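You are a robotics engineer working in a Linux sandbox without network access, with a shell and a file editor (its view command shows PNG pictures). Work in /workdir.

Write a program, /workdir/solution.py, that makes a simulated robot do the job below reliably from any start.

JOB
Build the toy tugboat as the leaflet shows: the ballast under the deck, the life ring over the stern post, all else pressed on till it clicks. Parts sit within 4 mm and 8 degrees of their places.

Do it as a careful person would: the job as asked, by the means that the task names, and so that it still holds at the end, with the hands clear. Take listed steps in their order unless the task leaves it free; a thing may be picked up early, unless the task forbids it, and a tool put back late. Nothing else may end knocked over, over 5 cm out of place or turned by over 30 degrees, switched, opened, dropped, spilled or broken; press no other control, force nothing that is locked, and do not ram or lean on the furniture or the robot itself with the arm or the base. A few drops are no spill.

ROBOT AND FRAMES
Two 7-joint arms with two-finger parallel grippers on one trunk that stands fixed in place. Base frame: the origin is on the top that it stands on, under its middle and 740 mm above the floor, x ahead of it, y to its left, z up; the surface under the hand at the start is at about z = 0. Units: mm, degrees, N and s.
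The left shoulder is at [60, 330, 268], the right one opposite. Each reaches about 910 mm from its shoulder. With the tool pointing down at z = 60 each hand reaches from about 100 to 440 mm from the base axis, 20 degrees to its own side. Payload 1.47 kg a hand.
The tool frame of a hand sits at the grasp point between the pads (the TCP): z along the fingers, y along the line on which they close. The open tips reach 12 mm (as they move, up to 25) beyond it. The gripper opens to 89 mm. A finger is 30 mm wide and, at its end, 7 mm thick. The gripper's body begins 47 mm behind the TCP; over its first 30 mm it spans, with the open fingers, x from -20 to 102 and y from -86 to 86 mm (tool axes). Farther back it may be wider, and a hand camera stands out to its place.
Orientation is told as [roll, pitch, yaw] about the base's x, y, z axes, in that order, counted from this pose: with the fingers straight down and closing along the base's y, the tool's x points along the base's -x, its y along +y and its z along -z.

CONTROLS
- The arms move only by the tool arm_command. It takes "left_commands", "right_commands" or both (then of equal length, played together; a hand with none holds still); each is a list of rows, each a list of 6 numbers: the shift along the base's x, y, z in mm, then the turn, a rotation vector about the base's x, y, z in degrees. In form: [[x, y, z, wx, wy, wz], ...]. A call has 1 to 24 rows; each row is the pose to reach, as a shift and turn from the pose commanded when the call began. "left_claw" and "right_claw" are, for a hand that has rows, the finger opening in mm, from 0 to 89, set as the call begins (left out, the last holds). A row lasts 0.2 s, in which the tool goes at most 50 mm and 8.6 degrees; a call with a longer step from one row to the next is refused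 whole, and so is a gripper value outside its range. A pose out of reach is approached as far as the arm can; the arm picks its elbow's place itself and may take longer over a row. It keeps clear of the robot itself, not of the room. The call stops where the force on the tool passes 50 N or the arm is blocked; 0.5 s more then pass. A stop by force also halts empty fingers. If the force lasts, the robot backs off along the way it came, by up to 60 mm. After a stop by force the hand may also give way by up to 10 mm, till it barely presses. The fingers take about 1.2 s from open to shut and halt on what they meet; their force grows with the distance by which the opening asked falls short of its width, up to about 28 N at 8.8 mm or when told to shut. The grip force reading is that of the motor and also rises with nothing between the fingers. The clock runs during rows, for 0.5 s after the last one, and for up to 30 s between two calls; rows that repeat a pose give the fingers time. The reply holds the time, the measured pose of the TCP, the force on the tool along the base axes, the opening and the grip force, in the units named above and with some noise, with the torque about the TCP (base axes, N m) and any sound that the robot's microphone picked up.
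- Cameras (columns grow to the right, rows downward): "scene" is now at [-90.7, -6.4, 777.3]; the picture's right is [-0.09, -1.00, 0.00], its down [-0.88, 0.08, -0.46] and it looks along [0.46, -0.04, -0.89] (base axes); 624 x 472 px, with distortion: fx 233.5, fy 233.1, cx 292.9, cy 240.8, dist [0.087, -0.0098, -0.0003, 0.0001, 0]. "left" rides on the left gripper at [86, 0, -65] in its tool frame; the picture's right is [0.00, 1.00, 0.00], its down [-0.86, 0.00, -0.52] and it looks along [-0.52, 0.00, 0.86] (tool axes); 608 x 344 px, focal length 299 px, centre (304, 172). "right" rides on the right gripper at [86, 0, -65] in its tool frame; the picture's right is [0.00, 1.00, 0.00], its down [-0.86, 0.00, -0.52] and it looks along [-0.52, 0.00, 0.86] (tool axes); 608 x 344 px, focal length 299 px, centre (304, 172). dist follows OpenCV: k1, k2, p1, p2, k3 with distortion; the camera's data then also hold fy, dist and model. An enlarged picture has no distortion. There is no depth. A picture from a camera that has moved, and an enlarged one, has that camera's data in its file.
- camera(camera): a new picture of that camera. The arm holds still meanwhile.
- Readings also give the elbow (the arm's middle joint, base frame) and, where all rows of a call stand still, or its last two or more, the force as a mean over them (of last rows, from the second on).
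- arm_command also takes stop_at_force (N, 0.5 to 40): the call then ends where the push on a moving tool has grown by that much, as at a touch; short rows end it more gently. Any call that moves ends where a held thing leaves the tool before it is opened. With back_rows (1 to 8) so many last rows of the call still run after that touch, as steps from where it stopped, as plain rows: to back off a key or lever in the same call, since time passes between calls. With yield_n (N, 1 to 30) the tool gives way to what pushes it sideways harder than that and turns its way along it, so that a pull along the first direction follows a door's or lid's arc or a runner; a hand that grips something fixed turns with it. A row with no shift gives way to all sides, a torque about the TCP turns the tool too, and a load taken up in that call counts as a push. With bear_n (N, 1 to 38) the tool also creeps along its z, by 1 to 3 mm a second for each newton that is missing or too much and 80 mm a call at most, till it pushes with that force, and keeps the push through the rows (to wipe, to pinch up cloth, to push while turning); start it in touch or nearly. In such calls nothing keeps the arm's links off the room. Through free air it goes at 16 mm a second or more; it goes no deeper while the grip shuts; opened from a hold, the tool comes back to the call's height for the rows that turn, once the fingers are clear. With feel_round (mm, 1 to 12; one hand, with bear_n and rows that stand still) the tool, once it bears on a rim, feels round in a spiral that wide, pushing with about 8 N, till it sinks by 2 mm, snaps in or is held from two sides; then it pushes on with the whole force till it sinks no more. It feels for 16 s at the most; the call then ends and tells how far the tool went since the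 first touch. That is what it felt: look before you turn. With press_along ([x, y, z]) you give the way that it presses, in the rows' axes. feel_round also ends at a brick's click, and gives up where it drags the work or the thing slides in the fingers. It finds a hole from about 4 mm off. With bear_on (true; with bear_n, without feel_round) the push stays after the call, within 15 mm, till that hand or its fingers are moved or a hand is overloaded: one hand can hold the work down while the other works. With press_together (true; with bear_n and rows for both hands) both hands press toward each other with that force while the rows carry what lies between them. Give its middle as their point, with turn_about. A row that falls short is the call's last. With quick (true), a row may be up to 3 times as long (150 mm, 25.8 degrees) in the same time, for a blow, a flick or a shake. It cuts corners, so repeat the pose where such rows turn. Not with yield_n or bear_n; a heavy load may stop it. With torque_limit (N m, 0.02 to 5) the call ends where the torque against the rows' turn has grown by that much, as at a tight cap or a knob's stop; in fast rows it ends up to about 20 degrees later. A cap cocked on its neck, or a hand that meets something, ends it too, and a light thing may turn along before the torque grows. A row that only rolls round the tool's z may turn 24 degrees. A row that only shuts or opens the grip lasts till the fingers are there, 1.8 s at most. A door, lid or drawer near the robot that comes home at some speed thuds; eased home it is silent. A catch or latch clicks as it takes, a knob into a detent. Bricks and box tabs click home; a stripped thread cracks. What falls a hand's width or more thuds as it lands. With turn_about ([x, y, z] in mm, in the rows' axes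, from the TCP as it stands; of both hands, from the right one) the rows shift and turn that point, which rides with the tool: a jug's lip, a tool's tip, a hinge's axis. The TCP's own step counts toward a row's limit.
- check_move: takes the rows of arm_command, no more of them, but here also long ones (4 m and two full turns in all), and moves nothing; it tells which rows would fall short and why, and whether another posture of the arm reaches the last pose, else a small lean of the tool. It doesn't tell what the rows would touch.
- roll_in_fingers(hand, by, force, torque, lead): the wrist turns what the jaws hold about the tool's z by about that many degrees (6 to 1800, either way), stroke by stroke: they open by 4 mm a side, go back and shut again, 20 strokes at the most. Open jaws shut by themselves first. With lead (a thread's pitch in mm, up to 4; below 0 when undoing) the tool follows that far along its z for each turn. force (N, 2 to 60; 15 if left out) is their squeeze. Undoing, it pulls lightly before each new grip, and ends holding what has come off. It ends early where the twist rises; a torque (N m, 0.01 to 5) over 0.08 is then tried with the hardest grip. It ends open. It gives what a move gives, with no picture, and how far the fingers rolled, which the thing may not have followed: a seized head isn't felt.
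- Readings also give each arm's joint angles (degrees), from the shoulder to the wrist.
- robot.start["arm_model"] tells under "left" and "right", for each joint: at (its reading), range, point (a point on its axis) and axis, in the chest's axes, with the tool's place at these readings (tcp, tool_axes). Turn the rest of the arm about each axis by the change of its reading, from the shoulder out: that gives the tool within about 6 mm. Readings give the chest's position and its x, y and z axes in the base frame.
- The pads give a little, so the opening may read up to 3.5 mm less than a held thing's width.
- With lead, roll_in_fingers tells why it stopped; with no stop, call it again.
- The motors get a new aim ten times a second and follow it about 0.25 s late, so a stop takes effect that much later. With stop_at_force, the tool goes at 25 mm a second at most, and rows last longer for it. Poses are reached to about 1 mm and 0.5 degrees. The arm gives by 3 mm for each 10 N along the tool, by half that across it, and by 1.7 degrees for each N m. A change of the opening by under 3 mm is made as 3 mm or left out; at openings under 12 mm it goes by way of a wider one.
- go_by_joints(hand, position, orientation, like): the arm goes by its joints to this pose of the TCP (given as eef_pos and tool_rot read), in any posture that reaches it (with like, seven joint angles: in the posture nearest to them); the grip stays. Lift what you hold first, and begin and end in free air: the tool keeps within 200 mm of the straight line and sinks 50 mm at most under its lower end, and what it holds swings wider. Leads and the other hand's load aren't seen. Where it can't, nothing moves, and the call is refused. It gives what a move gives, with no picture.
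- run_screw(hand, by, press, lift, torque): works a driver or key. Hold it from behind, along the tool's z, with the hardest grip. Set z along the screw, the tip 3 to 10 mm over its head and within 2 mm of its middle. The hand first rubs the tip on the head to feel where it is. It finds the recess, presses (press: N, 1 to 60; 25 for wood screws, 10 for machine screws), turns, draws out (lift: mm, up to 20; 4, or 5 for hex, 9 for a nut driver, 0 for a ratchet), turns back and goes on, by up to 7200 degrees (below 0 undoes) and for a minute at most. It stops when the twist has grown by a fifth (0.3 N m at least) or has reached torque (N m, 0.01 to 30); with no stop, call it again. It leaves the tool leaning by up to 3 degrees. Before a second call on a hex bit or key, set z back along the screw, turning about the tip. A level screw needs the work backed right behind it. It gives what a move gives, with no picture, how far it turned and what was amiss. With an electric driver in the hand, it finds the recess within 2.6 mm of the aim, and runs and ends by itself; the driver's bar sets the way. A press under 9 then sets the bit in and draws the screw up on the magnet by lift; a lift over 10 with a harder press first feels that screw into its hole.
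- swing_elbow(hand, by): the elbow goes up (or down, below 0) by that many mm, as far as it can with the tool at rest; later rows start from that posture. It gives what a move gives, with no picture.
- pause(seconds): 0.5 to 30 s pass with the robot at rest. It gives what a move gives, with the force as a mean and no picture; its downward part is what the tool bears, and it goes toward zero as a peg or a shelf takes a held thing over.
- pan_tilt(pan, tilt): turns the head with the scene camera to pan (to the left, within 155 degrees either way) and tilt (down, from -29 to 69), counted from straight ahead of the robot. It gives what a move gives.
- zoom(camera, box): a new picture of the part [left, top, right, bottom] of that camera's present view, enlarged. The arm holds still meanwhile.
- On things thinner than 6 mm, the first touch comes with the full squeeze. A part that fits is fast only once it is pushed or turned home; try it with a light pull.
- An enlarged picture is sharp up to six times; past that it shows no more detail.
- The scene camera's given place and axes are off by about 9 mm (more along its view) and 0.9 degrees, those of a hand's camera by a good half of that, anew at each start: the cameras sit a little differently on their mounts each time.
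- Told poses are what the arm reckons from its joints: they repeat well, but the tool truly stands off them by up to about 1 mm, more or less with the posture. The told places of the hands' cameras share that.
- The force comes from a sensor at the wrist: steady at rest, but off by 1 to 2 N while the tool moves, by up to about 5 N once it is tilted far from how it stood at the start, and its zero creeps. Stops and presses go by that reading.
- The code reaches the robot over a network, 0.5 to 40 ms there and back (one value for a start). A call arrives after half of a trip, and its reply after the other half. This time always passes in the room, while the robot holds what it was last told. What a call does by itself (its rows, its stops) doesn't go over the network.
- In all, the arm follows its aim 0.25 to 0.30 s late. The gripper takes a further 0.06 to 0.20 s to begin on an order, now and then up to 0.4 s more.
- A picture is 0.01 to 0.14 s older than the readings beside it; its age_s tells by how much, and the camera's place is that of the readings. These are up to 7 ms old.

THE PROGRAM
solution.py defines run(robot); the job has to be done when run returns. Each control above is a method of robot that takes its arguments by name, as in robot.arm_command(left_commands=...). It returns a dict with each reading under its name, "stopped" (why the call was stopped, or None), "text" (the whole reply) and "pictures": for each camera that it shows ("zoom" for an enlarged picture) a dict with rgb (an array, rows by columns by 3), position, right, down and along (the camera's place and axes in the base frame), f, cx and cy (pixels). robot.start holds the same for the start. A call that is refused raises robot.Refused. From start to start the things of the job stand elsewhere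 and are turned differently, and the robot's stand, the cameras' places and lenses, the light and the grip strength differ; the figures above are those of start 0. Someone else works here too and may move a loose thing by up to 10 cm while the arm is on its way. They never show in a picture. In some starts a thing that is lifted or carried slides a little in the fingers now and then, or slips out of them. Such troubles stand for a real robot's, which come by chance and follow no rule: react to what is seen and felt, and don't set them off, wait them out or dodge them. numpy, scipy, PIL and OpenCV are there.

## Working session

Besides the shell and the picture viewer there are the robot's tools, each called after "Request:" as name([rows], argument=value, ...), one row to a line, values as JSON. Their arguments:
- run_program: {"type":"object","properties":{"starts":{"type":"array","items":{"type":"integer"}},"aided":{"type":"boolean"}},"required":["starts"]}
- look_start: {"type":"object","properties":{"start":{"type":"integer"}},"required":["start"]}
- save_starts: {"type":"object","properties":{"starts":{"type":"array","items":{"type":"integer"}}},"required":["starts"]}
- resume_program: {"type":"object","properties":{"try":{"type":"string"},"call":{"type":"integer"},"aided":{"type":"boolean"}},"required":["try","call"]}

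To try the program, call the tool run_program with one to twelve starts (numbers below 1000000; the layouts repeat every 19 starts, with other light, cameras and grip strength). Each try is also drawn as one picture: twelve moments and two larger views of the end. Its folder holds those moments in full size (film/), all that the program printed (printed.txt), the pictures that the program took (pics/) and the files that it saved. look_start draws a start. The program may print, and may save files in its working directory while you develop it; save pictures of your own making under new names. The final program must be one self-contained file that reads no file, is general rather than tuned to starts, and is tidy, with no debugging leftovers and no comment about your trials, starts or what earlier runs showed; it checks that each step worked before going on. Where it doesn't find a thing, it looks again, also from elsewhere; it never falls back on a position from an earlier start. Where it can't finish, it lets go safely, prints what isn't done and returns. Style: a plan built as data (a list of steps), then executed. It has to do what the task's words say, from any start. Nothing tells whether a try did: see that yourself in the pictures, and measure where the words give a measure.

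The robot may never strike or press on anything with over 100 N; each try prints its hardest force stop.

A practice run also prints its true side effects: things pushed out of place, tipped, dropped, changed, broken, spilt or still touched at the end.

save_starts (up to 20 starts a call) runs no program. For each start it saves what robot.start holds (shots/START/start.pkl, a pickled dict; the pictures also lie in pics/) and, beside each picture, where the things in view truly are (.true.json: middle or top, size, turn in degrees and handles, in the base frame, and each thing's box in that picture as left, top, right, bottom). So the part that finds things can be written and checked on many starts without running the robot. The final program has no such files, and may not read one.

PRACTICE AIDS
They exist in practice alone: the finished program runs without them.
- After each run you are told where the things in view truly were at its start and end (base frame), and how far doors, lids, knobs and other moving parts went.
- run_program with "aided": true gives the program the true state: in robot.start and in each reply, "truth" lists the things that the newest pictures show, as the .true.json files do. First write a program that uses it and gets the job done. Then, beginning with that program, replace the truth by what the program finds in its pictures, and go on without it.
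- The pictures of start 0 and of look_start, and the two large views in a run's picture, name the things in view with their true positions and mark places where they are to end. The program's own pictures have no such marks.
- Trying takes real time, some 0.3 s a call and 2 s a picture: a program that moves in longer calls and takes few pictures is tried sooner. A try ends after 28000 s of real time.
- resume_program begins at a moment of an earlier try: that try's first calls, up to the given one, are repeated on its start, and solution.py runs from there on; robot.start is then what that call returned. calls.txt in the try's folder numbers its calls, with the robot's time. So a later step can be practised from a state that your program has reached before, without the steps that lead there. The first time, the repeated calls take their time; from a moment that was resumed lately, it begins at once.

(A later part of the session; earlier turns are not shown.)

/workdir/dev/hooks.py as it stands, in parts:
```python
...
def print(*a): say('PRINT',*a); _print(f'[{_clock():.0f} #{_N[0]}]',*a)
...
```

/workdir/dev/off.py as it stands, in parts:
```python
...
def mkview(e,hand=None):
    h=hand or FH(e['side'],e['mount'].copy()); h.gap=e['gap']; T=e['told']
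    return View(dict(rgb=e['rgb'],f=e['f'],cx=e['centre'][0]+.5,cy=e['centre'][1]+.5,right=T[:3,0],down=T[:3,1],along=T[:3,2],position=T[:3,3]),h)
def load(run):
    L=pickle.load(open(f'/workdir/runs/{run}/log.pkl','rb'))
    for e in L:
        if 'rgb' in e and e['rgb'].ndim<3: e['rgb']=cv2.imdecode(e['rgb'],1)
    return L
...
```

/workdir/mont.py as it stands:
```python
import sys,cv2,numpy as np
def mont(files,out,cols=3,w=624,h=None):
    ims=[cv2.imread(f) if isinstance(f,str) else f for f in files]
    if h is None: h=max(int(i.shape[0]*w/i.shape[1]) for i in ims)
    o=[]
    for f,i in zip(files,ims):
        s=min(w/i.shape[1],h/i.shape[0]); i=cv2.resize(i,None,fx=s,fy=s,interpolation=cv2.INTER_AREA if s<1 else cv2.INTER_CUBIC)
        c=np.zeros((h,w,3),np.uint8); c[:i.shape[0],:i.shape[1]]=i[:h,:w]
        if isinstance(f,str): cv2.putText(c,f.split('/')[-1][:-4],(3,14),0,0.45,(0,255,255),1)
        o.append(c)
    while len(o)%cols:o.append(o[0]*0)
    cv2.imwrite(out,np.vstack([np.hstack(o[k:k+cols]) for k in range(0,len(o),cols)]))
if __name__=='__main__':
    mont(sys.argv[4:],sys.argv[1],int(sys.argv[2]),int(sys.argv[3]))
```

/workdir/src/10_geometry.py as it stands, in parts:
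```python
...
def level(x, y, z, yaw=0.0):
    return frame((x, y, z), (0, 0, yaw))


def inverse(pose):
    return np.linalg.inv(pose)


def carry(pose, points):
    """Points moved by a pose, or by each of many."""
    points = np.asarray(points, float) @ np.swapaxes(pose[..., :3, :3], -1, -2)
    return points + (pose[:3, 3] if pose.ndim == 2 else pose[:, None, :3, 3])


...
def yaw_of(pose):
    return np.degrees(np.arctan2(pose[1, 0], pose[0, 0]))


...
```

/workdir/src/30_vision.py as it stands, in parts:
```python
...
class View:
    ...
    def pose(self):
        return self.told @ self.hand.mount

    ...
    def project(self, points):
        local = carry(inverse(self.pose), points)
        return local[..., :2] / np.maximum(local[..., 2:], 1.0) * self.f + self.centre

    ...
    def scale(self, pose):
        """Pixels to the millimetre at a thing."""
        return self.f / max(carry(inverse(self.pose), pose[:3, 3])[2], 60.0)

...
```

```bash
cd /workdir && cat dev/hooks.py dev/dbg.py dev/tr.sh dev/off.py dev/mkexp.py dev/x2.py dev/a1.py; ls runs
```

```text
# ---- development hooks
import time as _t, functools as _ft, traceback as _tb
_J=[None]; _N=[0]; _T0=_t.time()
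def _clock(): return _J[0].hands[0].readings['clock'] if _J[0] else 0
def say(*a):
    with open('trace.txt','a') as f: _print(f'[{_clock():6.1f} #{_N[0]}]',*a,file=f)
import builtins as _b
_print=_b.print
def print(*a): say('PRINT',*a); _print(f'[{_clock():.0f} #{_N[0]}]',*a)
def _wrap(owner,name,after=None,before=None):
    f=owner[name] if isinstance(owner,dict) else getattr(owner,name)
    @_ft.wraps(f)
    def g(*a,**k):
        if before: before(*a,**k)
        r=f(*a,**k)
        if after: after(r,*a,**k)
        return r
    if isinstance(owner,dict): owner[name]=g
    else: setattr(owner,name,g)
_wrap(Job,'__init__',lambda r,s,robot:_J.__setitem__(0,s))
def _called(r,h,control,**k):
    _N[0]+=1
    ex=[l for l in r['text'].split('\n') if l.startswith(('heard','stopped','the ')) and 'as much as was asked' not in l and control=='arm_command']
    if 'bear_n' in k or 'stop_at_force' in k or ex:
        say('   ',h.side,{a:b for a,b in k.items() if a in('bear_n','stop_at_force','feel_round')},'stop' if r['stopped'] else '',h.pose[:3,3].round(1),'F',h.force,'gap',h.gap,[e[:150] for e in ex])
    if 'truth' in r:
        for t in r['truth']: TRUE[t['name']]=t
TRUE={}
_wrap(Hand,'call',_called)
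def _can(self,poses):
    _N[0]+=1
    t=self.robot.check_move(**{f"{self.side}_commands":np.round(self.rows_through(poses),3).tolist()})['text']
    if 'every row is in reach' not in t: say('    cannot',self.side,len(poses),t[:140].replace('\n',' '))
    return 'every row is in reach' in t
Hand.can=_can
def _pic(view,things,tag,**kw):
    overlay(view,[(t.shape,p) for t,p in things],f'{_N[0]:03d}_{tag}'.replace(' ','_'))
    keep(view,tag,n=_N[0],things=[(t.name,p) for t,p in things],**kw)
def _true(th):
    t=TRUE.get(NAMES[[k for k in THING if THING[k] is th][0]]); return (t['centre'],t['yaw'],t['tilt']) if t else ''
_M=[]
_wrap(globals(),'measure',lambda r,view,thing,*a,**k:_M.append((view,thing,*r)))
_wrap(globals(),'measure_slip',lambda r,view,thing,pose,o:(say('  slip',thing.name,show6(inverse(pose)@r[0]),round(r[1],2)),_pic(view,[(thing,r[0])],'slip '+thing.name,before=pose)))
_F=[]
_wrap(globals(),'fit',lambda r,views,*a,**k:_F.append((views,*r)))
def _report(name,text):
    f=getattr(Job,name)
    def g(self,*a,**k):
        _M.clear(); _F.clear()
        try: return f(self,*a,**k)
        finally:
            try: text(self,*a,**k)
            except Exception as e: say('hook',name,repr(e))
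    setattr(Job,name,g)
def _located(j,hand,thing):
    M=[m for m in _M if m[1] is thing]; v,_,p,q=max(M,key=lambda m:m[3]); say('  locate',thing.name,show(p),[round(float(m[3]),2) for m in M],_true(thing)); _pic(v,[(thing,p)],'locate '+thing.name)
_report('locate',_located)
def _tracked(j,hand):
    v,_,p,q=_M[-1]; say('  hull',show(p),round(q,2),_true(HULL)); _pic(v,[(HULL,p)]+[(t,p@frame(t.seat)) for t in j.table.mounted],'hull')
_report('track_hull',_tracked)
def _seat(j,hand,part):
    V,p,q=_F[-1]; say('  seat',part.name,show6(inverse(j.table.seat(part))@p),round(q,2),_true(part)); _pic(V[0],[(part,p)],'seat '+part.name)
_report('check_seat',_seat)
def _cal(j,side):
    V,p,q=_F[-1]; say('calibrate',side,show(p),round(q,2),show6(V[0].hand.mount),_true(HULL))
    for v in V: keep(v,'cal')
_report('calibrate',_cal)
def _fetched(j,part):
    if j.load: v,_,p,q=_M[-1]; say('  held',part.name,round(q,2),'gap',j.load.hand.gap); _pic(v,[(part,p)],'held '+part.name)
_report('fetch',_fetched)
_wrap(Job,'choose_grasp',lambda r,j,part:say('==',part.name,r[0].side,r[0].arm.stances(j.table.places[part]@r[1].tool).round(),'w',r[1].width,'top',r[2][:,2,3].max().round()))
_wrap(Job,'insert',before=lambda j,goal:say('  insert',j.load.hand.arm.stances(goal@inverse(j.load.held)).round(1),j.load.hand.joints.round()))
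_wrap(Job,'go',lambda r,j,h,*a,**k:say('      at',h.side,h.arm.stances(h.pose).round(),h.joints.round()))
_wrap(Job,'put_down',before=lambda j,goal:say('  put down',show(goal)))
_wrap(Job,'press_from_above',before=lambda j,h,p:say('  top press',p.name))
_wrap(Sight,'__init__',lambda r,s,v:keep(v,'sight',n=_N[0]))
PLAN=[(getattr(Job,a.__name__),*r) for a,*r in PLAN]
_run=run
def run(robot):
    try: _run(robot)
    except Exception: print(_tb.format_exc())
    finally:
        say('end, real',round(_t.time()-_T0)); 
        for e in LOG: e['rgb']=cv2.imencode('.png',e['rgb'])[1]
        dump()

import pickle as _pk
np.set_printoptions(precision=2,suppress=True,linewidth=200)
LOG=[]
def show(T): return np.r_[T[:3,3],yaw_of(T),lean_of(T)].round(2)
def show6(T): return np.r_[T[:3,3],turn_of(T)].round(2)
def overlay(view,things,name,others=()):
    im=np.ascontiguousarray(view.rgb[:,:,::-1])
    for k,(shape,pose) in enumerate(things):
        try: _,px,_=view.outline(shape,pose,[t for j,t in enumerate(things) if j!=k]+list(others),2.)
        except Exception: continue
        for u in px: cv2.circle(im,tuple(np.round(u*16).astype(int).tolist()),10,[(255,255,0),(255,0,255),(0,255,0)][k%3],-1,cv2.LINE_AA,4)
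    if name: cv2.imwrite(name+'.jpg',im)
    return im
def keep(view,tag,**kw):
    LOG.append(dict(tag=tag,side=view.hand.side,gap=view.gap,rgb=view.rgb,f=view.f,centre=view.centre,told=view.told,mount=view.hand.mount.copy(),**kw))
def dump(): _pk.dump(LOG,open('log.pkl','wb'))
NAMES={'hull':'tugboat hull','ballast':'ballast block','deck':'tugboat deck','funnel':'tugboat funnel','cabin':'tugboat cabin','sailor':'toy sailor','ring':'life ring','funnel top':'funnel top','wheelhouse':'wheelhouse','roof':'wheelhouse roof','lamp':'roof lamp'}
THING={'hull':HULL,'ballast':BALLAST,'deck':DECK,'funnel':FUNNEL,'cabin':CABIN,'sailor':SAILOR,'ring':RING,'funnel top':FUNNEL_TOP,'wheelhouse':WHEELHOUSE,'roof':ROOF,'lamp':LAMP}
#!/bin/sh
# tr.sh run from to : compact trace
awk -v a=${2:-0} -v b=${3:-9999} '{s=$0; sub(/^[^#]*#/,"",s); n=s+0; if(n>=a&&n<=b) print}' /workdir/runs/$1/trace.txt | sed -e "s/{'stop_at_force': \([0-9]*\)}/saf\1/; s/{'bear_n': \([0-9]*\.[0-9]\)[0-9]*/bear \1/; s/ \[\]$//; s/  */ /g; s/\[ /[/g; s/\.0\([],]\)/\1/g; s/\. / /g; s/ \]/]/g; s/ hand would fall short//" | cut -c1-${W:-210}
import pickle,time,glob,sys
exec(''.join(open(f).read() for f in sorted(glob.glob('/workdir/src/[1-6]*.py'))))
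exec(open('/workdir/dev/dbg.py').read())
class FH:
    def __init__(s,side,mount,gap=89): s.side,s.mount,s.gap=side,mount,gap; s.white=np.ones(3)
def mkview(e,hand=None):
    h=hand or FH(e['side'],e['mount'].copy()); h.gap=e['gap']; T=e['told']
    return View(dict(rgb=e['rgb'],f=e['f'],cx=e['centre'][0]+.5,cy=e['centre'][1]+.5,right=T[:3,0],down=T[:3,1],along=T[:3,2],position=T[:3,3]),h)
def load(run):
    L=pickle.load(open(f'/workdir/runs/{run}/log.pkl','rb'))
    for e in L:
        if 'rgb' in e and e['rgb'].ndim<3: e['rgb']=cv2.imdecode(e['rgb'],1)
    return L
def tposes(T):
    P={}
    for n,m in NAMES.items():
        if m in T:
            t=T[m]; P[n]=level(*t['centre'][:2],0 if n=='hull' else 4.3,t['yaw'])
            if n=='hull': P[n]=P[n]@frame((-2,0,0))
            if n=='deck': P[n]=P[n]@frame((1,0,0))
    return P
# mkexp.py run call script : solution.py = library + state rebuilt from a log + script
exec(open('/workdir/dev/off.py').read())
import base64,zlib
run_,n,script=sys.argv[1],int(sys.argv[2]),sys.argv[3]
L=[e for e in load(run_) if e.get('n',0)<=n]; st=pickle.load(open(f"/workdir/shots/{int(run_.split('start')[1])}/start.pkl",'rb'))
for p in st['pictures'].values(): p['rgb']=np.zeros_like(p['rgb'])
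e=L[-1]; v=mkview(e); S=dict(start=st,side=e['side'],mount=e['mount'],hull=L[-2]['things'][0][1],mounted=[t[0] for t in L[-2]['things'][1:]],part=e['things'][0][0],held=inverse(v.tool)@e['things'][0][1])
src=''.join(open(f).read() for f in sorted(glob.glob('/workdir/src/[1-6]*.py')))+open('/workdir/dev/dbg.py').read()
src+=f"\nimport base64,zlib\nS=_pk.loads(zlib.decompress(base64.b64decode({base64.b64encode(zlib.compress(pickle.dumps(S)))!r})))\n"
src+='''
class _R:
    def __init__(s,r): s.r=r; s.start=S['start']; s.Refused=r.Refused
    def __getattr__(s,k): return getattr(s.r,k)
def setup(robot):
    job=Job(_R(robot)); hand=next(h for h in job.hands if h.side==S['side']); hand.mount=S['mount']; hand.call('pause',seconds=.5)
    for _ in range(3): hand.learn_bias(hand.look(),1.)
    PN={p.name:p for p in PARTS}; job.table.places[HULL]=S['hull']; job.table.mounted=[PN[m] for m in S['mounted']]
    job.load=Load(hand,PN[S['part']],hand.gap,S['held']); return job,hand
'''
open('/workdir/solution.py','w').write(src+open(script).read())
def run(robot):
    job,hand=setup(robot); hand.aim=hand.pose; load=job.load; part=load.part; here=hand.pose
    yaw=min(part.same_at,key=lambda y:angle_between(job.table.seat(part)@level(0,0,0,y)@inverse(load.held),here))
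    rng=np.random.default_rng(1)
    for trial in range(24):
        hand.move(here,pace=20); h0=job.table.places[HULL]; job.track_hull(hand); dh=show6(inverse(h0)@job.table.places[HULL])[[0,1,5]]
        h=load.held; job.follow_slip(); ds=show6(inverse(h)@load.held)
        goal=job.table.seat(part)@level(0,0,0,yaw)@inverse(load.held); X,Y=goal[:3,0],goal[:3,1]
        def err(): d=hand.pose[:3,3]-goal[:3,3]; return np.array([d@X,d@Y,d[2]]).round(1)
        r,a=[0,.8,1.2,1.6,2.2,3][trial//4],trial*np.pi/2
        g=shifted(goal,r*np.cos(a)*X+r*np.sin(a)*Y)
        hand.move(raised(g,part.entry+2.5),pace=10)
        rep=hand.move(raised(g,part.entry-6),pace=.5,stop_at_force=3)
        print(f'hull {dh} slip {ds[[0,2,4]]} | try {r*np.cos(a):.1f} {r*np.sin(a):.1f}','stop' if rep['stopped'] else 'free',err(),end=' ')
        if rep['stopped']:
            for k in range(3):
                t=np.arange(1,25); rad=(.7,1.5,2.5)[k]*np.minimum(np.minimum(t/4,1),(24-t)/4)
                rows=np.c_[rad*np.cos(t*np.pi/4),rad*np.sin(t*np.pi/4),np.zeros((24,4))]
                if k==0:
                    hand.move(raised(hand.aim,1.5),pace=1); rep=hand.move(raised(hand.aim,-6),pace=.5,stop_at_force=3); print('| peck','stop' if rep['stopped'] else 'free',err(),end=' ')
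                    if not rep['stopped']: break
                rows[:,2]=-np.minimum(t*.4,1.2)
                rep=hand.command(rows,stop_at_force=10); print(f'| wig{k}','stop' if rep['stopped'] else '',err(),hand.force[2],end=' ')
                rep=hand.move(raised(hand.aim,-4),pace=.5,stop_at_force=2); print('stop' if rep['stopped'] else 'free',err(),end=' ')
                if not rep['stopped']: break
        print()
        hand.move(raised(hand.aim,part.entry+3-err()[2]),pace=4)
exec(open('/workdir/dev/off.py').read())
import re
PN={p.name:p for p in PARTS}
for run in sys.argv[1:]:
    L=load(run); T=open(f'/workdir/runs/{run}/trace.txt').read().split('\n')
    for k,e in enumerate(L):
        if not e['tag'].startswith('slip'): continue
        part=PN[e['tag'][5:]]; v=mkview(e); pose=e['things'][0][1]; hull=L[k-1]['things'][0][1]
        seat=hull@frame(part.seat)
        line=next(l for l in T if "'stop_at_force': 8" in l and int(l.split('#')[1].split(']')[0])>e['n'])
        at=np.array(re.findall(r'stop \[(.*?)\]',line)[0].split(),float)
        pred=at+(pose[:3,3]-v.tool[:3,3])
        err=pred-seat[:3,3]
        rad=unit((at-[60,330 if e['side']=='left' else -330,0])*[1,1,0])
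        print(run,part.name.ljust(11),'exec err tool xy',(v.tool[:3,:2].T@(err*[1,1,0])).round(2),'radial %.2f'%(err@rad),'height %.1f'%err[2],'held',carry(inverse(v.tool),pose[:3,3]).round(2),'lean',turn_of(inverse(seat)@pose)[:2].round(2),'hull z %.2f'%hull[2,3])
002_start1
003_start2
004_start1
005_start0
006_start1
007_start1
008_start1
009_start1
010_start1
011_start10
011_start12
011_start16
011_start2
012_start19
012_start20
012_start21
012_start23
012_start24
012_start29
012_start32
012_start33
012_start34
012_start35
012_start36
012_start37
013_start0
013_start1
014_start0
014_start1
014_start12
014_start16
015_start12
016_start12
017_start12
```

```bash
cd /workdir && ls pics start0/pics runs/014_start1 | head -120; cat dev/sub.py; dev/tr.sh 014_start1 | grep -v " at " | head -150
```

```text
pics:
a.png
b.png
m0.png
m12.png
m18.png
m6.png
top8.png
top9.png

runs/014_start1:
061_locate_ballast.jpg
065_held_ballast.jpg
070_hull.jpg
071_slip_ballast.jpg
077_hull.jpg
077_seat_ballast.jpg
085_locate_ballast.jpg
090_locate_ballast.jpg
094_held_ballast.jpg
098_hull.jpg
099_slip_ballast.jpg
105_hull.jpg
105_seat_ballast.jpg
114_locate_deck.jpg
118_held_deck.jpg
123_hull.jpg
124_slip_deck.jpg
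133_hull.jpg
133_seat_deck.jpg
138_locate_funnel.jpg
142_held_funnel.jpg
146_hull.jpg
147_slip_funnel.jpg
156_hull.jpg
156_seat_funnel.jpg
162_locate_cabin.jpg
166_held_cabin.jpg
170_hull.jpg
171_slip_cabin.jpg
180_hull.jpg
180_seat_cabin.jpg
187_locate_sailor.jpg
191_held_sailor.jpg
195_hull.jpg
196_slip_sailor.jpg
202_hull.jpg
202_seat_sailor.jpg
208_locate_life_ring.jpg
212_held_life_ring.jpg
217_hull.jpg
218_slip_life_ring.jpg
224_hull.jpg
224_seat_life_ring.jpg
230_locate_funnel_top.jpg
234_held_funnel_top.jpg
238_hull.jpg
239_slip_funnel_top.jpg
247_hull.jpg
248_slip_funnel_top.jpg
256_hull.jpg
256_seat_funnel_top.jpg
262_locate_wheelhouse.jpg
266_held_wheelhouse.jpg
270_hull.jpg
271_slip_wheelhouse.jpg
280_hull.jpg
280_seat_wheelhouse.jpg
286_locate_roof.jpg
290_held_roof.jpg
294_hull.jpg
295_slip_roof.jpg
304_hull.jpg
304_seat_roof.jpg
310_locate_lamp.jpg
314_held_lamp.jpg
318_hull.jpg
319_slip_lamp.jpg
325_hull.jpg
325_seat_lamp.jpg
calls.txt
film
film.png
log.pkl
pics
printed.txt
solution.py
trace.txt

start0/pics:
000_left.json
000_left.png
000_right.json
000_right.png
000_scene.json
000_scene.png
def sub(f,a,b,n=1):
    f=f if '/' in f else [g for g in __import__('glob').glob('/workdir/src/'+f+'*')][0]
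    s=open(f).read(); assert s.count(a)>=1,(f,a); assert n==0 or s.count(a)==1,('many',f,a); open(f,'w').write(s.replace(a,b))
[59.2 #42] calibrate right [385.69 198.12 0 -93.36 0.09] 0.93 [0.02 -1.96 -5.44 0.1 0.39 -0.18] ([384, 196, 33], -94, 0)
[84.5 #55] calibrate left [383.94 197.8 0.02 -92.82 0.14] 0.98 [-0.48 3.02 5.13 -0.13 -0.06 -0.82] ([384, 196, 33], -94, 0)
[84.5 #57] == ballast left [581 14 39 -59 0 0.] w 14 top 178.0
[93.4 #61] locate ballast [625.56 474.28 3.53 45.88 0] [1, 1, 0.33, 0.31, 0.38, 0.24] ([626, 474, 13], -135, 0)
[98.5 #63] left saf5 [625.9 474 38.4] F [0 0.2 0.2] gap 23.7
[99.6 #65] held ballast 0.94 gap 14.1
[104.5 #69] insert [350.4 -22.2 51.3 18.3 0.1 -0] [-10 -15 32 150 12 44 10.]
[104.5 #70] hull [383.94 197.99 -0.19 -92.9 0] 0.99 ([384, 196, 33], -94, 0)
[104.5 #71] slip ballast [0.05 0.25 -0.11 -0.28 -0 -4.17] 0.92
[109.5 #74] left saf8 stop [385.3 198.3 50.2] F [0.5 0.2 1.1] gap 14.1
[111.8 #77] hull [385.1 197.86 0.03 -93.18 0] 0.98 ([385, 196, 33], -94, 0)
[111.8 #77] seat ballast [-0.18 -1.71 -3.17 0.33 0.03 -0.1] 0.89 ([385, 198, 25], -94, 0)
[111.8 #77] PRINT Setback: the ballast isn't on its seat.
[113.9 #82] == ballast left [349 -22 51 22 0 0.] w 14 top 292.0
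[117.2 #85] locate ballast [380.66 198.33 16.55 83.96 0] [0.68, 0.7, 0.41, 0.47, 0.36, 0.49] ([385, 198, 25], -94, 0)
[117.2 #85] PRINT Setback: the ballast needs another grasp.
[117.2 #87] == ballast left [348 -22 56 16 28 -0.] w 14 top 116.0
[121.2 #90] locate ballast [387.25 198.27 17.11 87.08 0] [0.98, 0.98, 0.69, 0.7, 0.45, 0.63] ([385, 198, 25], -94, 0)
[126.1 #92] left saf5 [388.2 198 56.9] F [-0.1 0.1 0.2] gap 23.7
[127.5 #94] held ballast 0.78 gap 14.1
[129.8 #97] insert [353.1 -22 56.9 18.1 28 -0.5] [-12 9 30 124 3 75 14.]
[129.8 #98] hull [385.14 198.35 -0.14 -93.28 0] 0.98 ([385, 196, 33], -94, 0)
[129.8 #99] slip ballast [0.08 1.41 -0.69 -0.24 0.01 -0.59] 0.98
[134.8 #102] left saf8 stop [388.3 197.3 56.7] F [-0.4 -0.1 1] gap 14.1
[136.9 #105] hull [385.22 198.18 -0.36 -93.5 0] 1.0 ([385, 196, 33], -94, 0)
[136.9 #105] seat ballast [0.13 -1.47 -1.42 -0.11 0.29 -0.82] 0.94 ([385, 197, 25], -95, 0)
[136.9 #105] PRINT Setback: no hand can take the deck where it lies.
[140.2 #110] == deck left [586 5 27 -139 0 0.] w 54 top 291.0
[148.5 #114] locate deck [635.98 371.28 4.24 -134.24 0] [0.99, 0.98, 0.32] ([637, 372, 15], -135, 0)
[153.2 #116] left saf5 [643.8 379.6 26] F [0.1 0.4 0.2] gap 64.4
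[155.2 #118] held deck 0.98 gap 54.0
[159.1 #121] insert [347.4 -20.2 58.1 -73.6 -0 0] [-22 -16 44 151 16 43 -86.]
[160.1 #123] hull [385.33 198.63 0.24 -93.48 0] 0.99 ([385, 196, 33], -94, 0)
[160.1 #124] slip deck [-0.04 0.06 -0.02 0.09 0.45 0.04] 0.96
[165.6 #127] left saf8 stop [386.4 209.9 59.7] F [0.2 0 0.9] gap 54.0
[167.0 #128] left bear 19.6} [387.5 209.4 59.4] F [-5 2 19.4] gap 54.0
[168.3 #129] left bear 27.6} [388.2 209.3 58.2] F [-8.7 1.6 28.3] gap 54.0 ['heard: snap']
[169.7 #130] left bear 1.6} [385.5 210.1 58.4] F [-1.5 0.2 2.7] gap 54.0
[172.1 #133] hull [385.15 198.08 0.41 -93.54 0] 0.86 ([385, 196, 33], -94, 0)
[172.1 #133] seat deck [-0.04 -0.02 -0.04 0.13 0.22 0.03] 0.98 ([386, 199, 47], -94, 0)
[172.1 #135] == funnel left [315 -58 55 -2 0 0.] w 24 top 115.0
[175.3 #138] locate funnel [226.48 63.84 4.17 0 0] [0.99, 0.99, 0.72, 0.35, 0.42] ([227, 64, 29], -137, 0)
[179.9 #140] left saf5 [225.8 63.6 55] F [0.1 0.3 0.1] gap 34.0
[181.3 #142] held funnel 0.96 gap 23.7
[184.9 #145] insert [342.4 -17 96.9 -1.4 0.3 0.4] [-34 -25 51 149 25 50 -21.]
[184.9 #146] hull [385.55 198.56 -0.09 -93.55 0] 0.99 ([385, 196, 33], -94, 0)
[184.9 #147] slip funnel [-0.03 0.17 -0.05 0.25 0.01 0] 0.97
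[189.3 #150] left saf8 stop [387.5 230.3 97.7] F [0.1 0.2 1] gap 23.7
[190.7 #151] left bear 20.0} [389.3 229.9 97] F [-5.4 2.3 20.1] gap 23.7
[192.0 #152] left bear 28.0} [391.2 229 95.6] F [-6 1.1 26.2] gap 23.7 ['heard: snap']
[193.4 #153] left bear 2.0} [387.7 230.4 95.7] F [0 0.7 3] gap 23.7
[195.8 #156] hull [385.91 198.92 -0.11 -94.38 0] 0.95 ([385, 197, 33], -95, 0)
[195.8 #156] seat funnel [0.1 0.12 0.53 -0.36 0.19 0.01] 0.98 ([388, 231, 70], -97, 0)
[195.8 #158] == cabin left [394 -56 38 -79 0 0.] w 42 top 145.0
[201.2 #162] locate cabin [282.22 4.22 3.41 43.81 0] [1, 0.46, 1, 0.41, 0.21, 0.36] ([283, 4, 20], -137, 0)
[206.2 #164] left saf5 [282.6 4.3 37] F [-0.3 0.2 0.1] gap 51.4
[208.1 #166] held cabin 1.0 gap 42.2
[211.9 #169] insert [355 -23.7 78.7 -71.6 -0.1 -0] [-21 -20 44 146 18 51 -86.]
[211.9 #170] hull [384.81 199.1 0.75 -94.38 0] 0.99 ([385, 197, 33], -95, 0)
[211.9 #171] slip cabin [0.51 0.04 -3.08 0.03 -0.82 -0.03] 0.99
[216.6 #174] left saf8 stop [384.8 187.3 82.6] F [0.2 0.5 0.5] gap 42.2
[217.9 #175] left bear 19.6} [387 186.6 81.9] F [-4 0 17.6] gap 42.2
[219.3 #176] left bear 27.6} [387.6 186.7 80.9] F [-3.6 3.5 24.1] gap 42.2 ['heard: snap']
[220.7 #177] left bear 1.6} [384.4 187.8 81] F [-0.8 0.3 2.8] gap 42.2
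[223.4 #180] hull [385.4 199.05 0.5 -94.64 0] 1.0 ([386, 197, 33], -95, 0)
[223.4 #180] seat cabin [-0.01 -0.02 -1.03 0.14 0.05 0.08] 0.98 ([385, 187, 61], -95, 0)
[223.4 #182] == sailor left [465 6 33 -6 0 0.] w 18 top 135.0
[229.2 #187] locate sailor [528.48 377.65 3.32 0 0] [0.99, 0.99, 0.41, 0.6] ([529, 377, 22], -135, 0)
[233.5 #189] left saf5 [528.5 377.3 32.8] F [0.2 0.4 -0.2] gap 28.1
[234.9 #191] held sailor 0.99 gap 17.8
[239.8 #194] insert [372.5 -30.6 75.2 -64.1 -0.1 0.1] [-18 -16 47 144 16 49 -77.]
[239.8 #195] hull [384.75 199.11 0.21 -94.53 0] 0.96 ([386, 197, 33], -95, 0)
[239.8 #196] slip sailor [-0.25 -0.01 -0.33 0.02 -0.13 -0] 0.98
[244.6 #199] left saf8 stop [380.5 140.1 73.5] F [-0.3 -0.1 0.2] gap 17.8 ['heard: snap']
[247.0 #202] hull [384.94 197.93 0.23 -94.57 0] 0.87 ([386, 196, 33], -95, 0)
[247.0 #202] seat sailor [-0.67 -0.08 -1.74 0.07 -0.19 0.01] 0.9 ([381, 140, 63], 130, 0)
[247.0 #204] == life ring left [516 10 30 -10 0 0.] w 31 top 134.0
[251.9 #208] locate life ring [571.05 420 4.19 -0 0] [1, 1] ([571, 420, 9], -135, 0)
[256.2 #210] left saf5 [570.7 420.5 30.9] F [-0.3 0.6 0.1] gap 40.7
[257.6 #212] held life ring 0.92 gap 31.4
[262.9 #216] insert [336.9 -11.6 71.5 -67.9 0.4 -0.3] [-26 -22 38 150 18 49 -82.]
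[262.9 #217] hull [386.55 197.95 0.13 -94.49 0] 1.0 ([386, 196, 33], -95, 0)
[262.9 #218] slip life ring [-0.07 -0.02 -0.01 0 0.37 -0] 0.91
[267.8 #221] left saf8 stop [392.1 263 71.7] F [-0.3 0.6 1.1] gap 30.7
[269.9 #224] hull [387.54 198.07 0.13 -94.93 0] 0.97 ([386, 196, 33], -96, 0)
[269.9 #224] seat life ring [-0.37 -0.5 0.98 0.08 0 0.01] 0.98 ([393, 263, 50], 138, 0)
[269.9 #226] == funnel top left [336 -70 31 -5 0 0.] w 25.4 top 134.0
[274.4 #230] locate funnel top [173.8 14.75 4.11 0 0] [1] ([174, 15, 11], -137, 0)
[278.8 #232] left saf5 [174.4 15.2 30.5] F [-0.4 0.7 0] gap 34.8
[280.1 #234] held funnel top 0.93 gap 25.5
[284.9 #237] insert [344.9 -16.8 113.6 -3.5 -0 -0.3] [-37 -27 53 148 28 53 -25.]
[284.9 #238] hull [386.97 198.4 -0.25 -95.04 0] 1.0 ([386, 196, 33], -96, 0)
[284.9 #239] slip funnel top [-0.02 0.08 -0.08 0.11 0.01 -0] 0.92
[289.4 #242] left saf8 stop [390.4 230.4 118] F [-0.2 0.5 -0.2] gap 25.5
[290.3 #243] PRINT Setback: the funnel top didn't go onto its seat.
[292.2 #246] insert [344.3 -16.8 113.2 -3.7 -0.1 -0.4] [-36 -27 52 148 27 52 -25.]
[292.2 #247] hull [386.99 198.81 -0.22 -94.7 0] 0.99 ([387, 197, 33], -95, 0)
[292.2 #248] slip funnel top [-0.02 -0.06 0.58 0.49 0.11 -0] 0.7
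[296.0 #251] left saf8 stop [389.5 231.1 114.8] F [-0.2 0.5 0.9] gap 25.5
[297.4 #252] left bear 19.7} [391.8 230.8 112.7] F [-5.2 3.8 18.9] gap 25.5 ['heard: snap']
[298.8 #253] left bear 1.7} [389.9 231.1 112.8] F [1.7 0.2 2.3] gap 25.5
[300.9 #256] hull [386.68 199.3 -0.22 -94.95 0] 0.96 ([386, 197, 33], -96, 0)
[300.9 #256] seat funnel top [0.14 0.04 0.22 -0.05 0.06 -0.09] 0.99 ([390, 231, 94], -85, 0)
[300.9 #258] == wheelhouse left [417 -66 37 -69 0 0.] w 34 top 162.0
[306.5 #262] locate wheelhouse [228.2 -46.22 3.09 43.93 0] [1, 1, 0.39, 0.55, 0.77, 0.54] ([229, -46, 19], -137, 0)
[311.0 #264] left saf5 [229.3 -46.2 35.6] F [-0.3 0.5 -0.1] gap 43.3
[312.4 #266] held wheelhouse 0.97 gap 34.0
[316.5 #269] insert [355.5 -23.7 104 -72 -0 0.2] [-19 -21 42 146 18 51 -86.]
[316.5 #270] hull [386.26 199.47 1.06 -94.93 0] 1.0 ([386, 197, 33], -96, 0)
[316.5 #271] slip wheelhouse [0.24 0.07 -0.05 0.02 -0.76 -0] 0.96
[321.0 #274] left saf8 stop [386.4 188 107.3] F [-0.2 0.2 0.6] gap 34.0
[322.4 #275] left bear 19.5} [387.5 187.2 106.8] F [-5 2.7 18.7] gap 34.0
[323.8 #276] left bear 27.5} [389.2 186.6 105.6] F [-7.1 1.6 27.7] gap 34.0 ['heard: snap']
[325.1 #277] left bear 1.5} [385.5 187.7 105.7] F [-0.5 0.7 2.8] gap 34.0
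[327.3 #280] hull [386.56 198.5 0.97 -95.46 0] 0.92 ([387, 197, 33], -96, 0)
[327.3 #280] seat wheelhouse [-0.56 0.11 -1.4 0.15 0.27 0.12] 0.92 ([386, 187, 86], -96, 0)
[327.3 #282] == roof left [447 -75 30 -60 0 0.] w 40 top 155.0
[331.6 #286] locate roof [175.4 -95.37 3.47 43.84 0] [0.99, 0.99, 0.49, 0.18, 0.19, 0.3] ([176, -95, 13], -137, 0)
[335.8 #288] left saf5 [175.6 -95.3 29.5] F [-0.1 0.7 -0.6] gap 50.0
[337.2 #290] held roof 0.99 gap 40.0
[342.4 #293] insert [355.5 -23.8 122 -72.5 0.2 0.2] [-18 -21 41 146 18 50 -86.]
[342.4 #294] hull [386.59 198.26 1.11 -95.61 0] 1.0 ([387, 197, 33], -96, 0)
[342.4 #295] slip roof [0.11 0.02 -0.08 -0.03 -0.51 0] 1.0
[346.6 #298] left saf8 stop [385.4 186.3 122.2] F [-0.6 0.5 1] gap 40.0
[347.9 #299] left bear 20.0} [387.6 185.3 121.7] F [-4.5 2.5 19.1] gap 40.0
[349.3 #300] left bear 28.0} [389.1 185 120.8] F [-4.7 3.2 27.1] gap 40.0 ['heard: snap']
[350.7 #301] left bear 2.0} [385.5 185.9 121.3] F [0.8 1.6 2.5] gap 40.0
[353.7 #304] hull [386.93 197.11 1.17 -96.27 0] 0.92 ([387, 196, 33], -97, 0)
[353.7 #304] seat roof [-0.62 0.04 -0.87 0.1 -0 0.34] 0.97 ([386, 186, 104], -97, 0)
[353.7 #306] == lamp left [372 -80 32 50 0 0.] w 16 top 171.0
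[358.4 #310] locate lamp [121.21 -34.2 3.91 0 0] [0.97, 0.97, 0.93, 0.6, 0.41, 0.34] ([121, -34, 15], -137, 0)
[362.6 #312] left saf5 [121.8 -34.5 32] F [-0.2 0.6 -0.3] gap 25.5
[364.0 #314] held lamp 0.97 gap 15.5
[368.5 #317] insert [357.4 -24 134.8 2.7 0.2 0.3] [-33 -28 54 144 27 57 -19.]
[368.5 #318] hull [387 197.75 -0.13 -96.08 0] 0.99 ([387, 196, 33], -97, 0)
[368.5 #319] slip lamp [-0.21 0.1 -0.21 0.03 0.03 0] 0.93
[372.3 #322] left saf8 stop [386.5 184.7 136.8] F [0 0.7 -3.5] gap 15.5 ['heard: snap']
[375.0 #325] hull [387.08 196.69 -0.34 -95.28 0] 1.0 ([387, 194, 33], -96, 0)
[375.0 #325] seat lamp [0.1 -0.13 0.22 -0.16 0.15 -0.02] 0.96 ([386, 185, 117], -128, 0)
[380.0 #327] PRINT The tugboat is built.
[380.0 #327] end, real 1110
```

```bash
cd /workdir && ls shots shots/0 shots/0/pics; python3 - <<'E'
import json
d=json.load(open('/workdir/shots/0/pics/000_scene.true.json'))
for t in (d if isinstance(d,list) else d.get('things',d)): print(t)
E
ls runs/00*/ | head -100
```

```text
shots:
0
1
10
11
12
13
14
15
16
17
18
2
3
4
5
6
7
8
9

shots/0:
pics
start.pkl

shots/0/pics:
000_left.json
000_left.png
000_left.true.json
000_right.json
000_right.png
000_right.true.json
000_scene.json
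000_scene.png
000_scene.true.json
{'name': 'tugboat hull', 'centre': [209.0, -58.0, 33.0], 'size': [196.0, 84.0, 66.0], 'yaw': -85.0, 'tilt': 0, 'foot_top_z': [0.0, 66.0], 'box': [272, 246, 330, 274]}
{'name': 'ballast block', 'centre': [194.0, 264.0, 13.0], 'size': [58.0, 38.0, 18.0], 'yaw': -83.0, 'tilt': 0, 'foot_top_z': [4.0, 23.0], 'box': [198, 266, 216, 281]}
{'name': 'life ring', 'centre': [203.0, 188.0, 9.0], 'size': [32.0, 30.0, 10.0], 'yaw': -83.0, 'tilt': 0, 'foot_top_z': [4.0, 14.0], 'box': [226, 264, 235, 274]}
{'name': 'tugboat deck', 'centre': [281.0, 210.0, 15.0], 'size': [162.0, 54.0, 21.0], 'yaw': -83.0, 'tilt': 0, 'foot_top_z': [4.0, 25.0], 'box': [201, 240, 247, 259]}
{'name': 'tugboat cabin', 'centre': [281.0, -298.0, 20.0], 'size': [48.0, 42.0, 32.0], 'yaw': -92.0, 'tilt': 0, 'foot_top_z': [4.0, 36.0], 'box': [357, 229, 373, 243]}
{'name': 'wheelhouse', 'centre': [278.0, -372.0, 19.0], 'size': [36.0, 34.0, 30.0], 'yaw': -92.0, 'tilt': 0, 'foot_top_z': [4.0, 34.0], 'box': [379, 229, 393, 242]}
{'name': 'wheelhouse roof', 'centre': [275.0, -444.0, 13.0], 'size': [44.0, 40.0, 18.0], 'yaw': -92.0, 'tilt': 0, 'foot_top_z': [4.0, 22.0]}
{'name': 'roof lamp', 'centre': [194.0, -439.0, 15.0], 'size': [16.0, 16.0, 22.0], 'yaw': -92.0, 'tilt': 0, 'foot_top_z': [4.0, 26.0]}
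{'name': 'tugboat funnel', 'centre': [199.0, -295.0, 29.0], 'size': [24.0, 24.0, 49.0], 'yaw': -92.0, 'tilt': 0, 'foot_top_z': [4.0, 53.0], 'box': [365, 251, 376, 261]}
{'name': 'funnel top', 'centre': [196.0, -367.0, 11.0], 'size': [26.0, 25.0, 14.0], 'yaw': -92.0, 'tilt': 0, 'foot_top_z': [4.0, 18.0], 'box': [385, 252, 395, 261]}
{'name': 'toy sailor', 'centre': [211.0, 128.0, 22.0], 'size': [18.0, 18.0, 36.0], 'yaw': -83.0, 'tilt': 0, 'foot_top_z': [4.0, 40.0], 'box': [244, 260, 250, 268]}
{'name': 'tugboat leaflet', 'centre': [482.0, -40.0, 133.0], 'size': [420.0, 193.0, 265.0], 'yaw': -98.0, 'tilt': 0, 'foot_top_z': [0.0, 265.0], 'box': [221, 130, 357, 221]}
{'name': 'deck tray', 'centre': [244.0, 205.0, 6.0], 'size': [230.0, 170.0, 11.0], 'yaw': -83.0, 'tilt': 0, 'foot_top_z': [0.0, 11.0], 'box': [191, 232, 262, 289]}
runs/002_start1/:
film
film.png
pics
printed.txt
solution.py

runs/003_start2/:
pics

runs/004_start1/:
calls.txt
film
film.png
pics
printed.txt
solution.py

runs/005_start0/:
calls.txt
film
film.png
log.pkl
pics
printed.txt
solution.py

runs/006_start1/:
calls.txt
film
film.png
log.pkl
pics
printed.txt
solution.py

runs/007_start1/:
ballast_1.jpg
ballast_2.jpg
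ballast_30.jpg
ballast_31.jpg
ballast_4.jpg
cabin_1.jpg
cabin_2.jpg
cabin_30.jpg
cabin_31.jpg
cabin_4.jpg
calls.txt
deck_1.jpg
deck_2.jpg
deck_30.jpg
deck_31.jpg
deck_4.jpg
film
film.png
funnel top_1.jpg
funnel top_2.jpg
funnel top_30.jpg
funnel top_31.jpg
funnel top_4.jpg
funnel_1.jpg
funnel_2.jpg
funnel_30.jpg
funnel_31.jpg
funnel_4.jpg
lamp_1.jpg
lamp_2.jpg
lamp_30.jpg
lamp_31.jpg
lamp_4.jpg
log.pkl
pics
printed.txt
ring_1.jpg
ring_2.jpg
ring_30.jpg
ring_31.jpg
ring_4.jpg
roof_1.jpg
roof_2.jpg
roof_30.jpg
roof_31.jpg
roof_4.jpg
sailor_1.jpg
sailor_2.jpg
sailor_30.jpg
sailor_31.jpg
sailor_4.jpg
solution.py
wheelhouse_1.jpg
wheelhouse_2.jpg
wheelhouse_30.jpg
wheelhouse_31.jpg
wheelhouse_4.jpg

runs/008_start1/:
calls.txt
film
film.png
log.pkl
```

View /workdir/runs/014_start1/film.png

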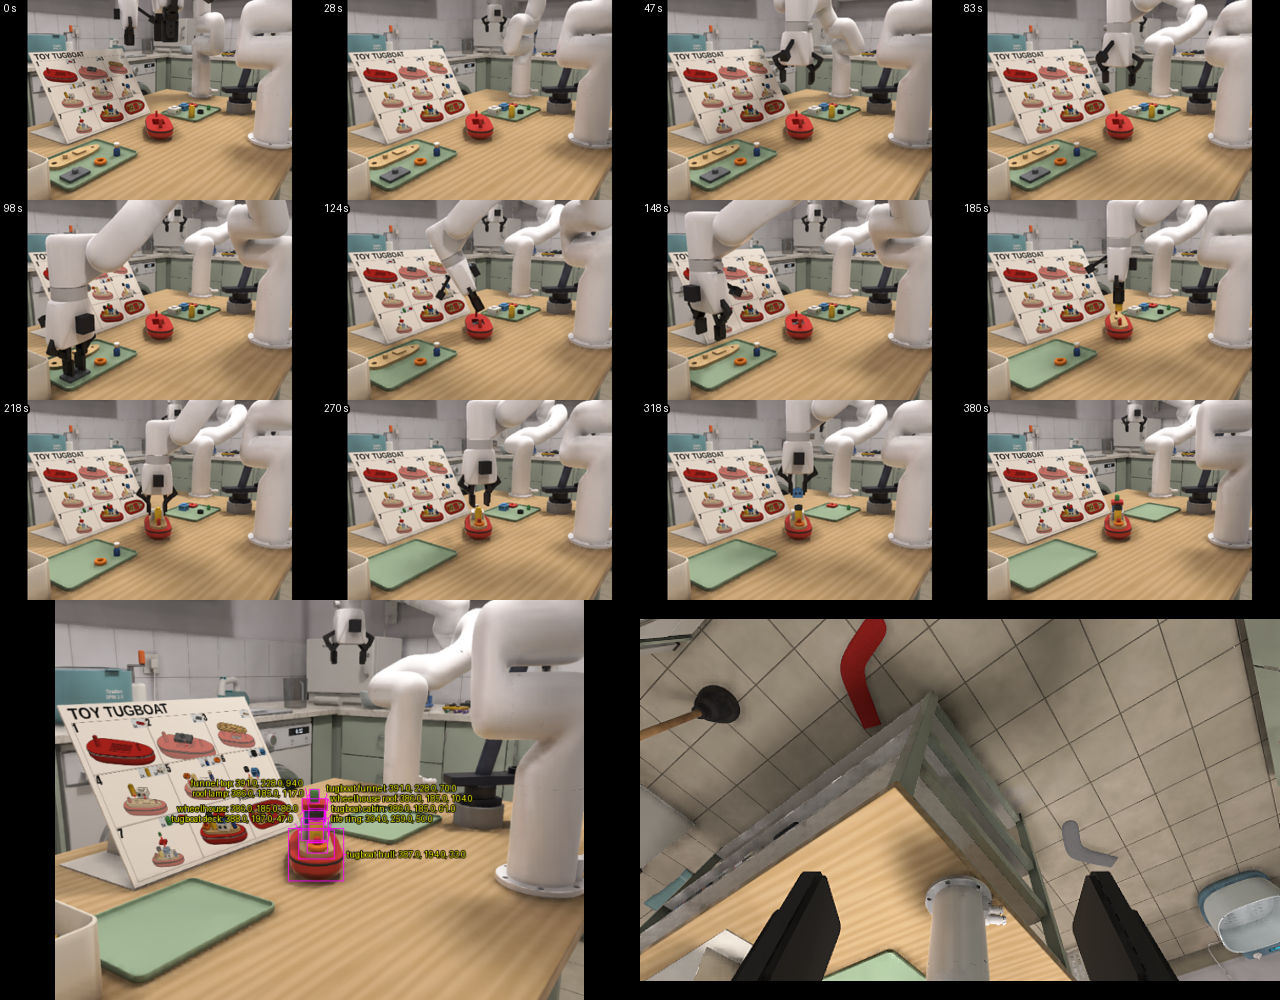

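```bash
cd /workdir && ls runs/002_start1/pics runs/003_start2/pics runs/004_start1/pics | head -70; python3 -c "
from PIL import Image
for f in ['a','b','top8','top9']: print(f,Image.open(f'pics/{f}.png').size)"
```

```text
runs/002_start1/pics:
000_left.json
000_left.png
000_right.json
000_right.png
000_scene.json
000_scene.png

runs/003_start2/pics:
000_left.json
000_left.png
000_right.json
000_right.png
000_scene.json
000_scene.png

runs/004_start1/pics:
000_left.json
000_left.png
000_right.json
000_right.png
000_scene.json
000_scene.png
001_zoom.json
001_zoom.png
002_zoom.json
002_zoom.png
003_zoom.json
003_zoom.png
004_zoom.json
004_zoom.png
005_zoom.json
005_zoom.png
006_zoom.json
006_zoom.png
007_zoom.json
007_zoom.png
008_zoom.json
008_zoom.png
009_zoom.json
009_zoom.png
010_zoom.json
010_zoom.png
011_zoom.json
011_zoom.png
012_zoom.json
012_zoom.png
013_zoom.json
013_zoom.png
014_zoom.json
014_zoom.png
a (1848, 836)
b (1824, 1376)
top8 (1520, 860)
top9 (1520, 860)
```

```bash
cd /workdir && python3 mont.py /tmp/m.png 4 400 runs/004_start1/pics/0*_zoom.png
```

```text
(no output)
```

View /tmp/m.png

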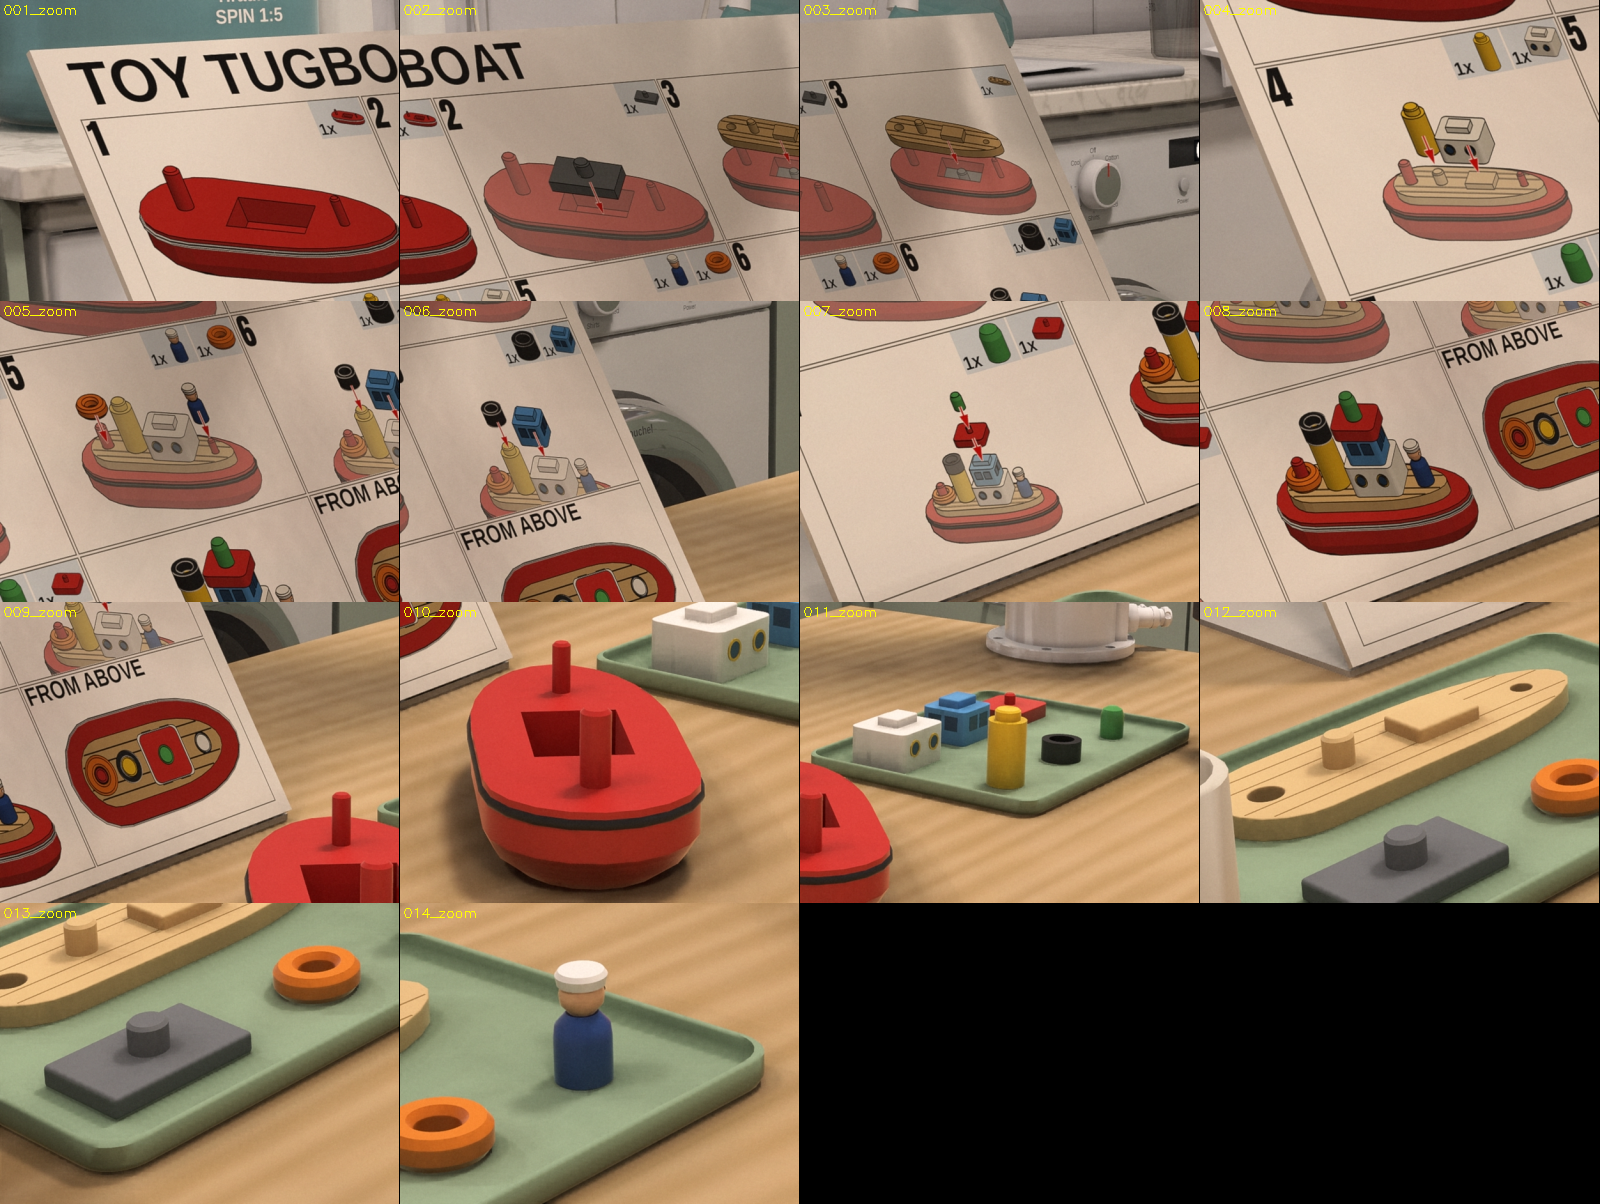

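```bash
cd /workdir && cat > dev/f1.py <<'E'
exec(open('/workdir/dev/off.py').read())
import json,os
rows=[]
for run in sorted(glob.glob('/workdir/runs/01[34]*')):
    run=os.path.basename(run)
    if not os.path.exists(f'runs/{run}/log.pkl'): continue
    L=load(run); n=int(run.split('start')[1])
    deck=[e for e in L if e['tag']=='locate deck']
    if not deck: continue
    yaw=yaw_of(deck[0]['things'][0][1])
    for e in L:
        if e['tag'] in('locate sailor','held sailor'):
            v=mkview(e); p=e['things'][0][1]; p=level(*p[:3,3],yaw)
            eye=carry(inverse(p),v.pose[:3,3]); print(run,e['tag'],e['n'],'az',round(np.degrees(np.arctan2(eye[1],eye[0]))),'el',round(np.degrees(np.arctan2(eye[2]-29,np.hypot(*eye[:2])))),'scale',round(v.scale(p),1))
            c=v.project(carry(p,(0,0,28))).astype(int); r=int(13*v.scale(p))
            im=cv2.copyMakeBorder(v.rgb,r,r,r,r,0)[c[1]:c[1]+2*r,c[0]:c[0]+2*r]
            rows.append(cv2.resize(im,(250,250),interpolation=cv2.INTER_CUBIC)[:,:,::-1])
while len(rows)%6: rows.append(0*rows[0])
cv2.imwrite('/tmp/m.png',np.vstack([np.hstack(rows[k:k+6]) for k in range(0,len(rows),6)]))
E
python3 dev/f1.py
```

```text
014_start1 locate sailor 187 az 136 el 58 scale 5.5
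014_start1 held sailor 191 az 134 el 37 scale 5.7
014_start12 locate sailor 198 az 138 el 54 scale 5.4
014_start12 held sailor 202 az 138 el 37 scale 5.8
014_start16 locate sailor 209 az 120 el 53 scale 5.4
014_start16 held sailor 213 az 116 el 31 scale 5.7
```

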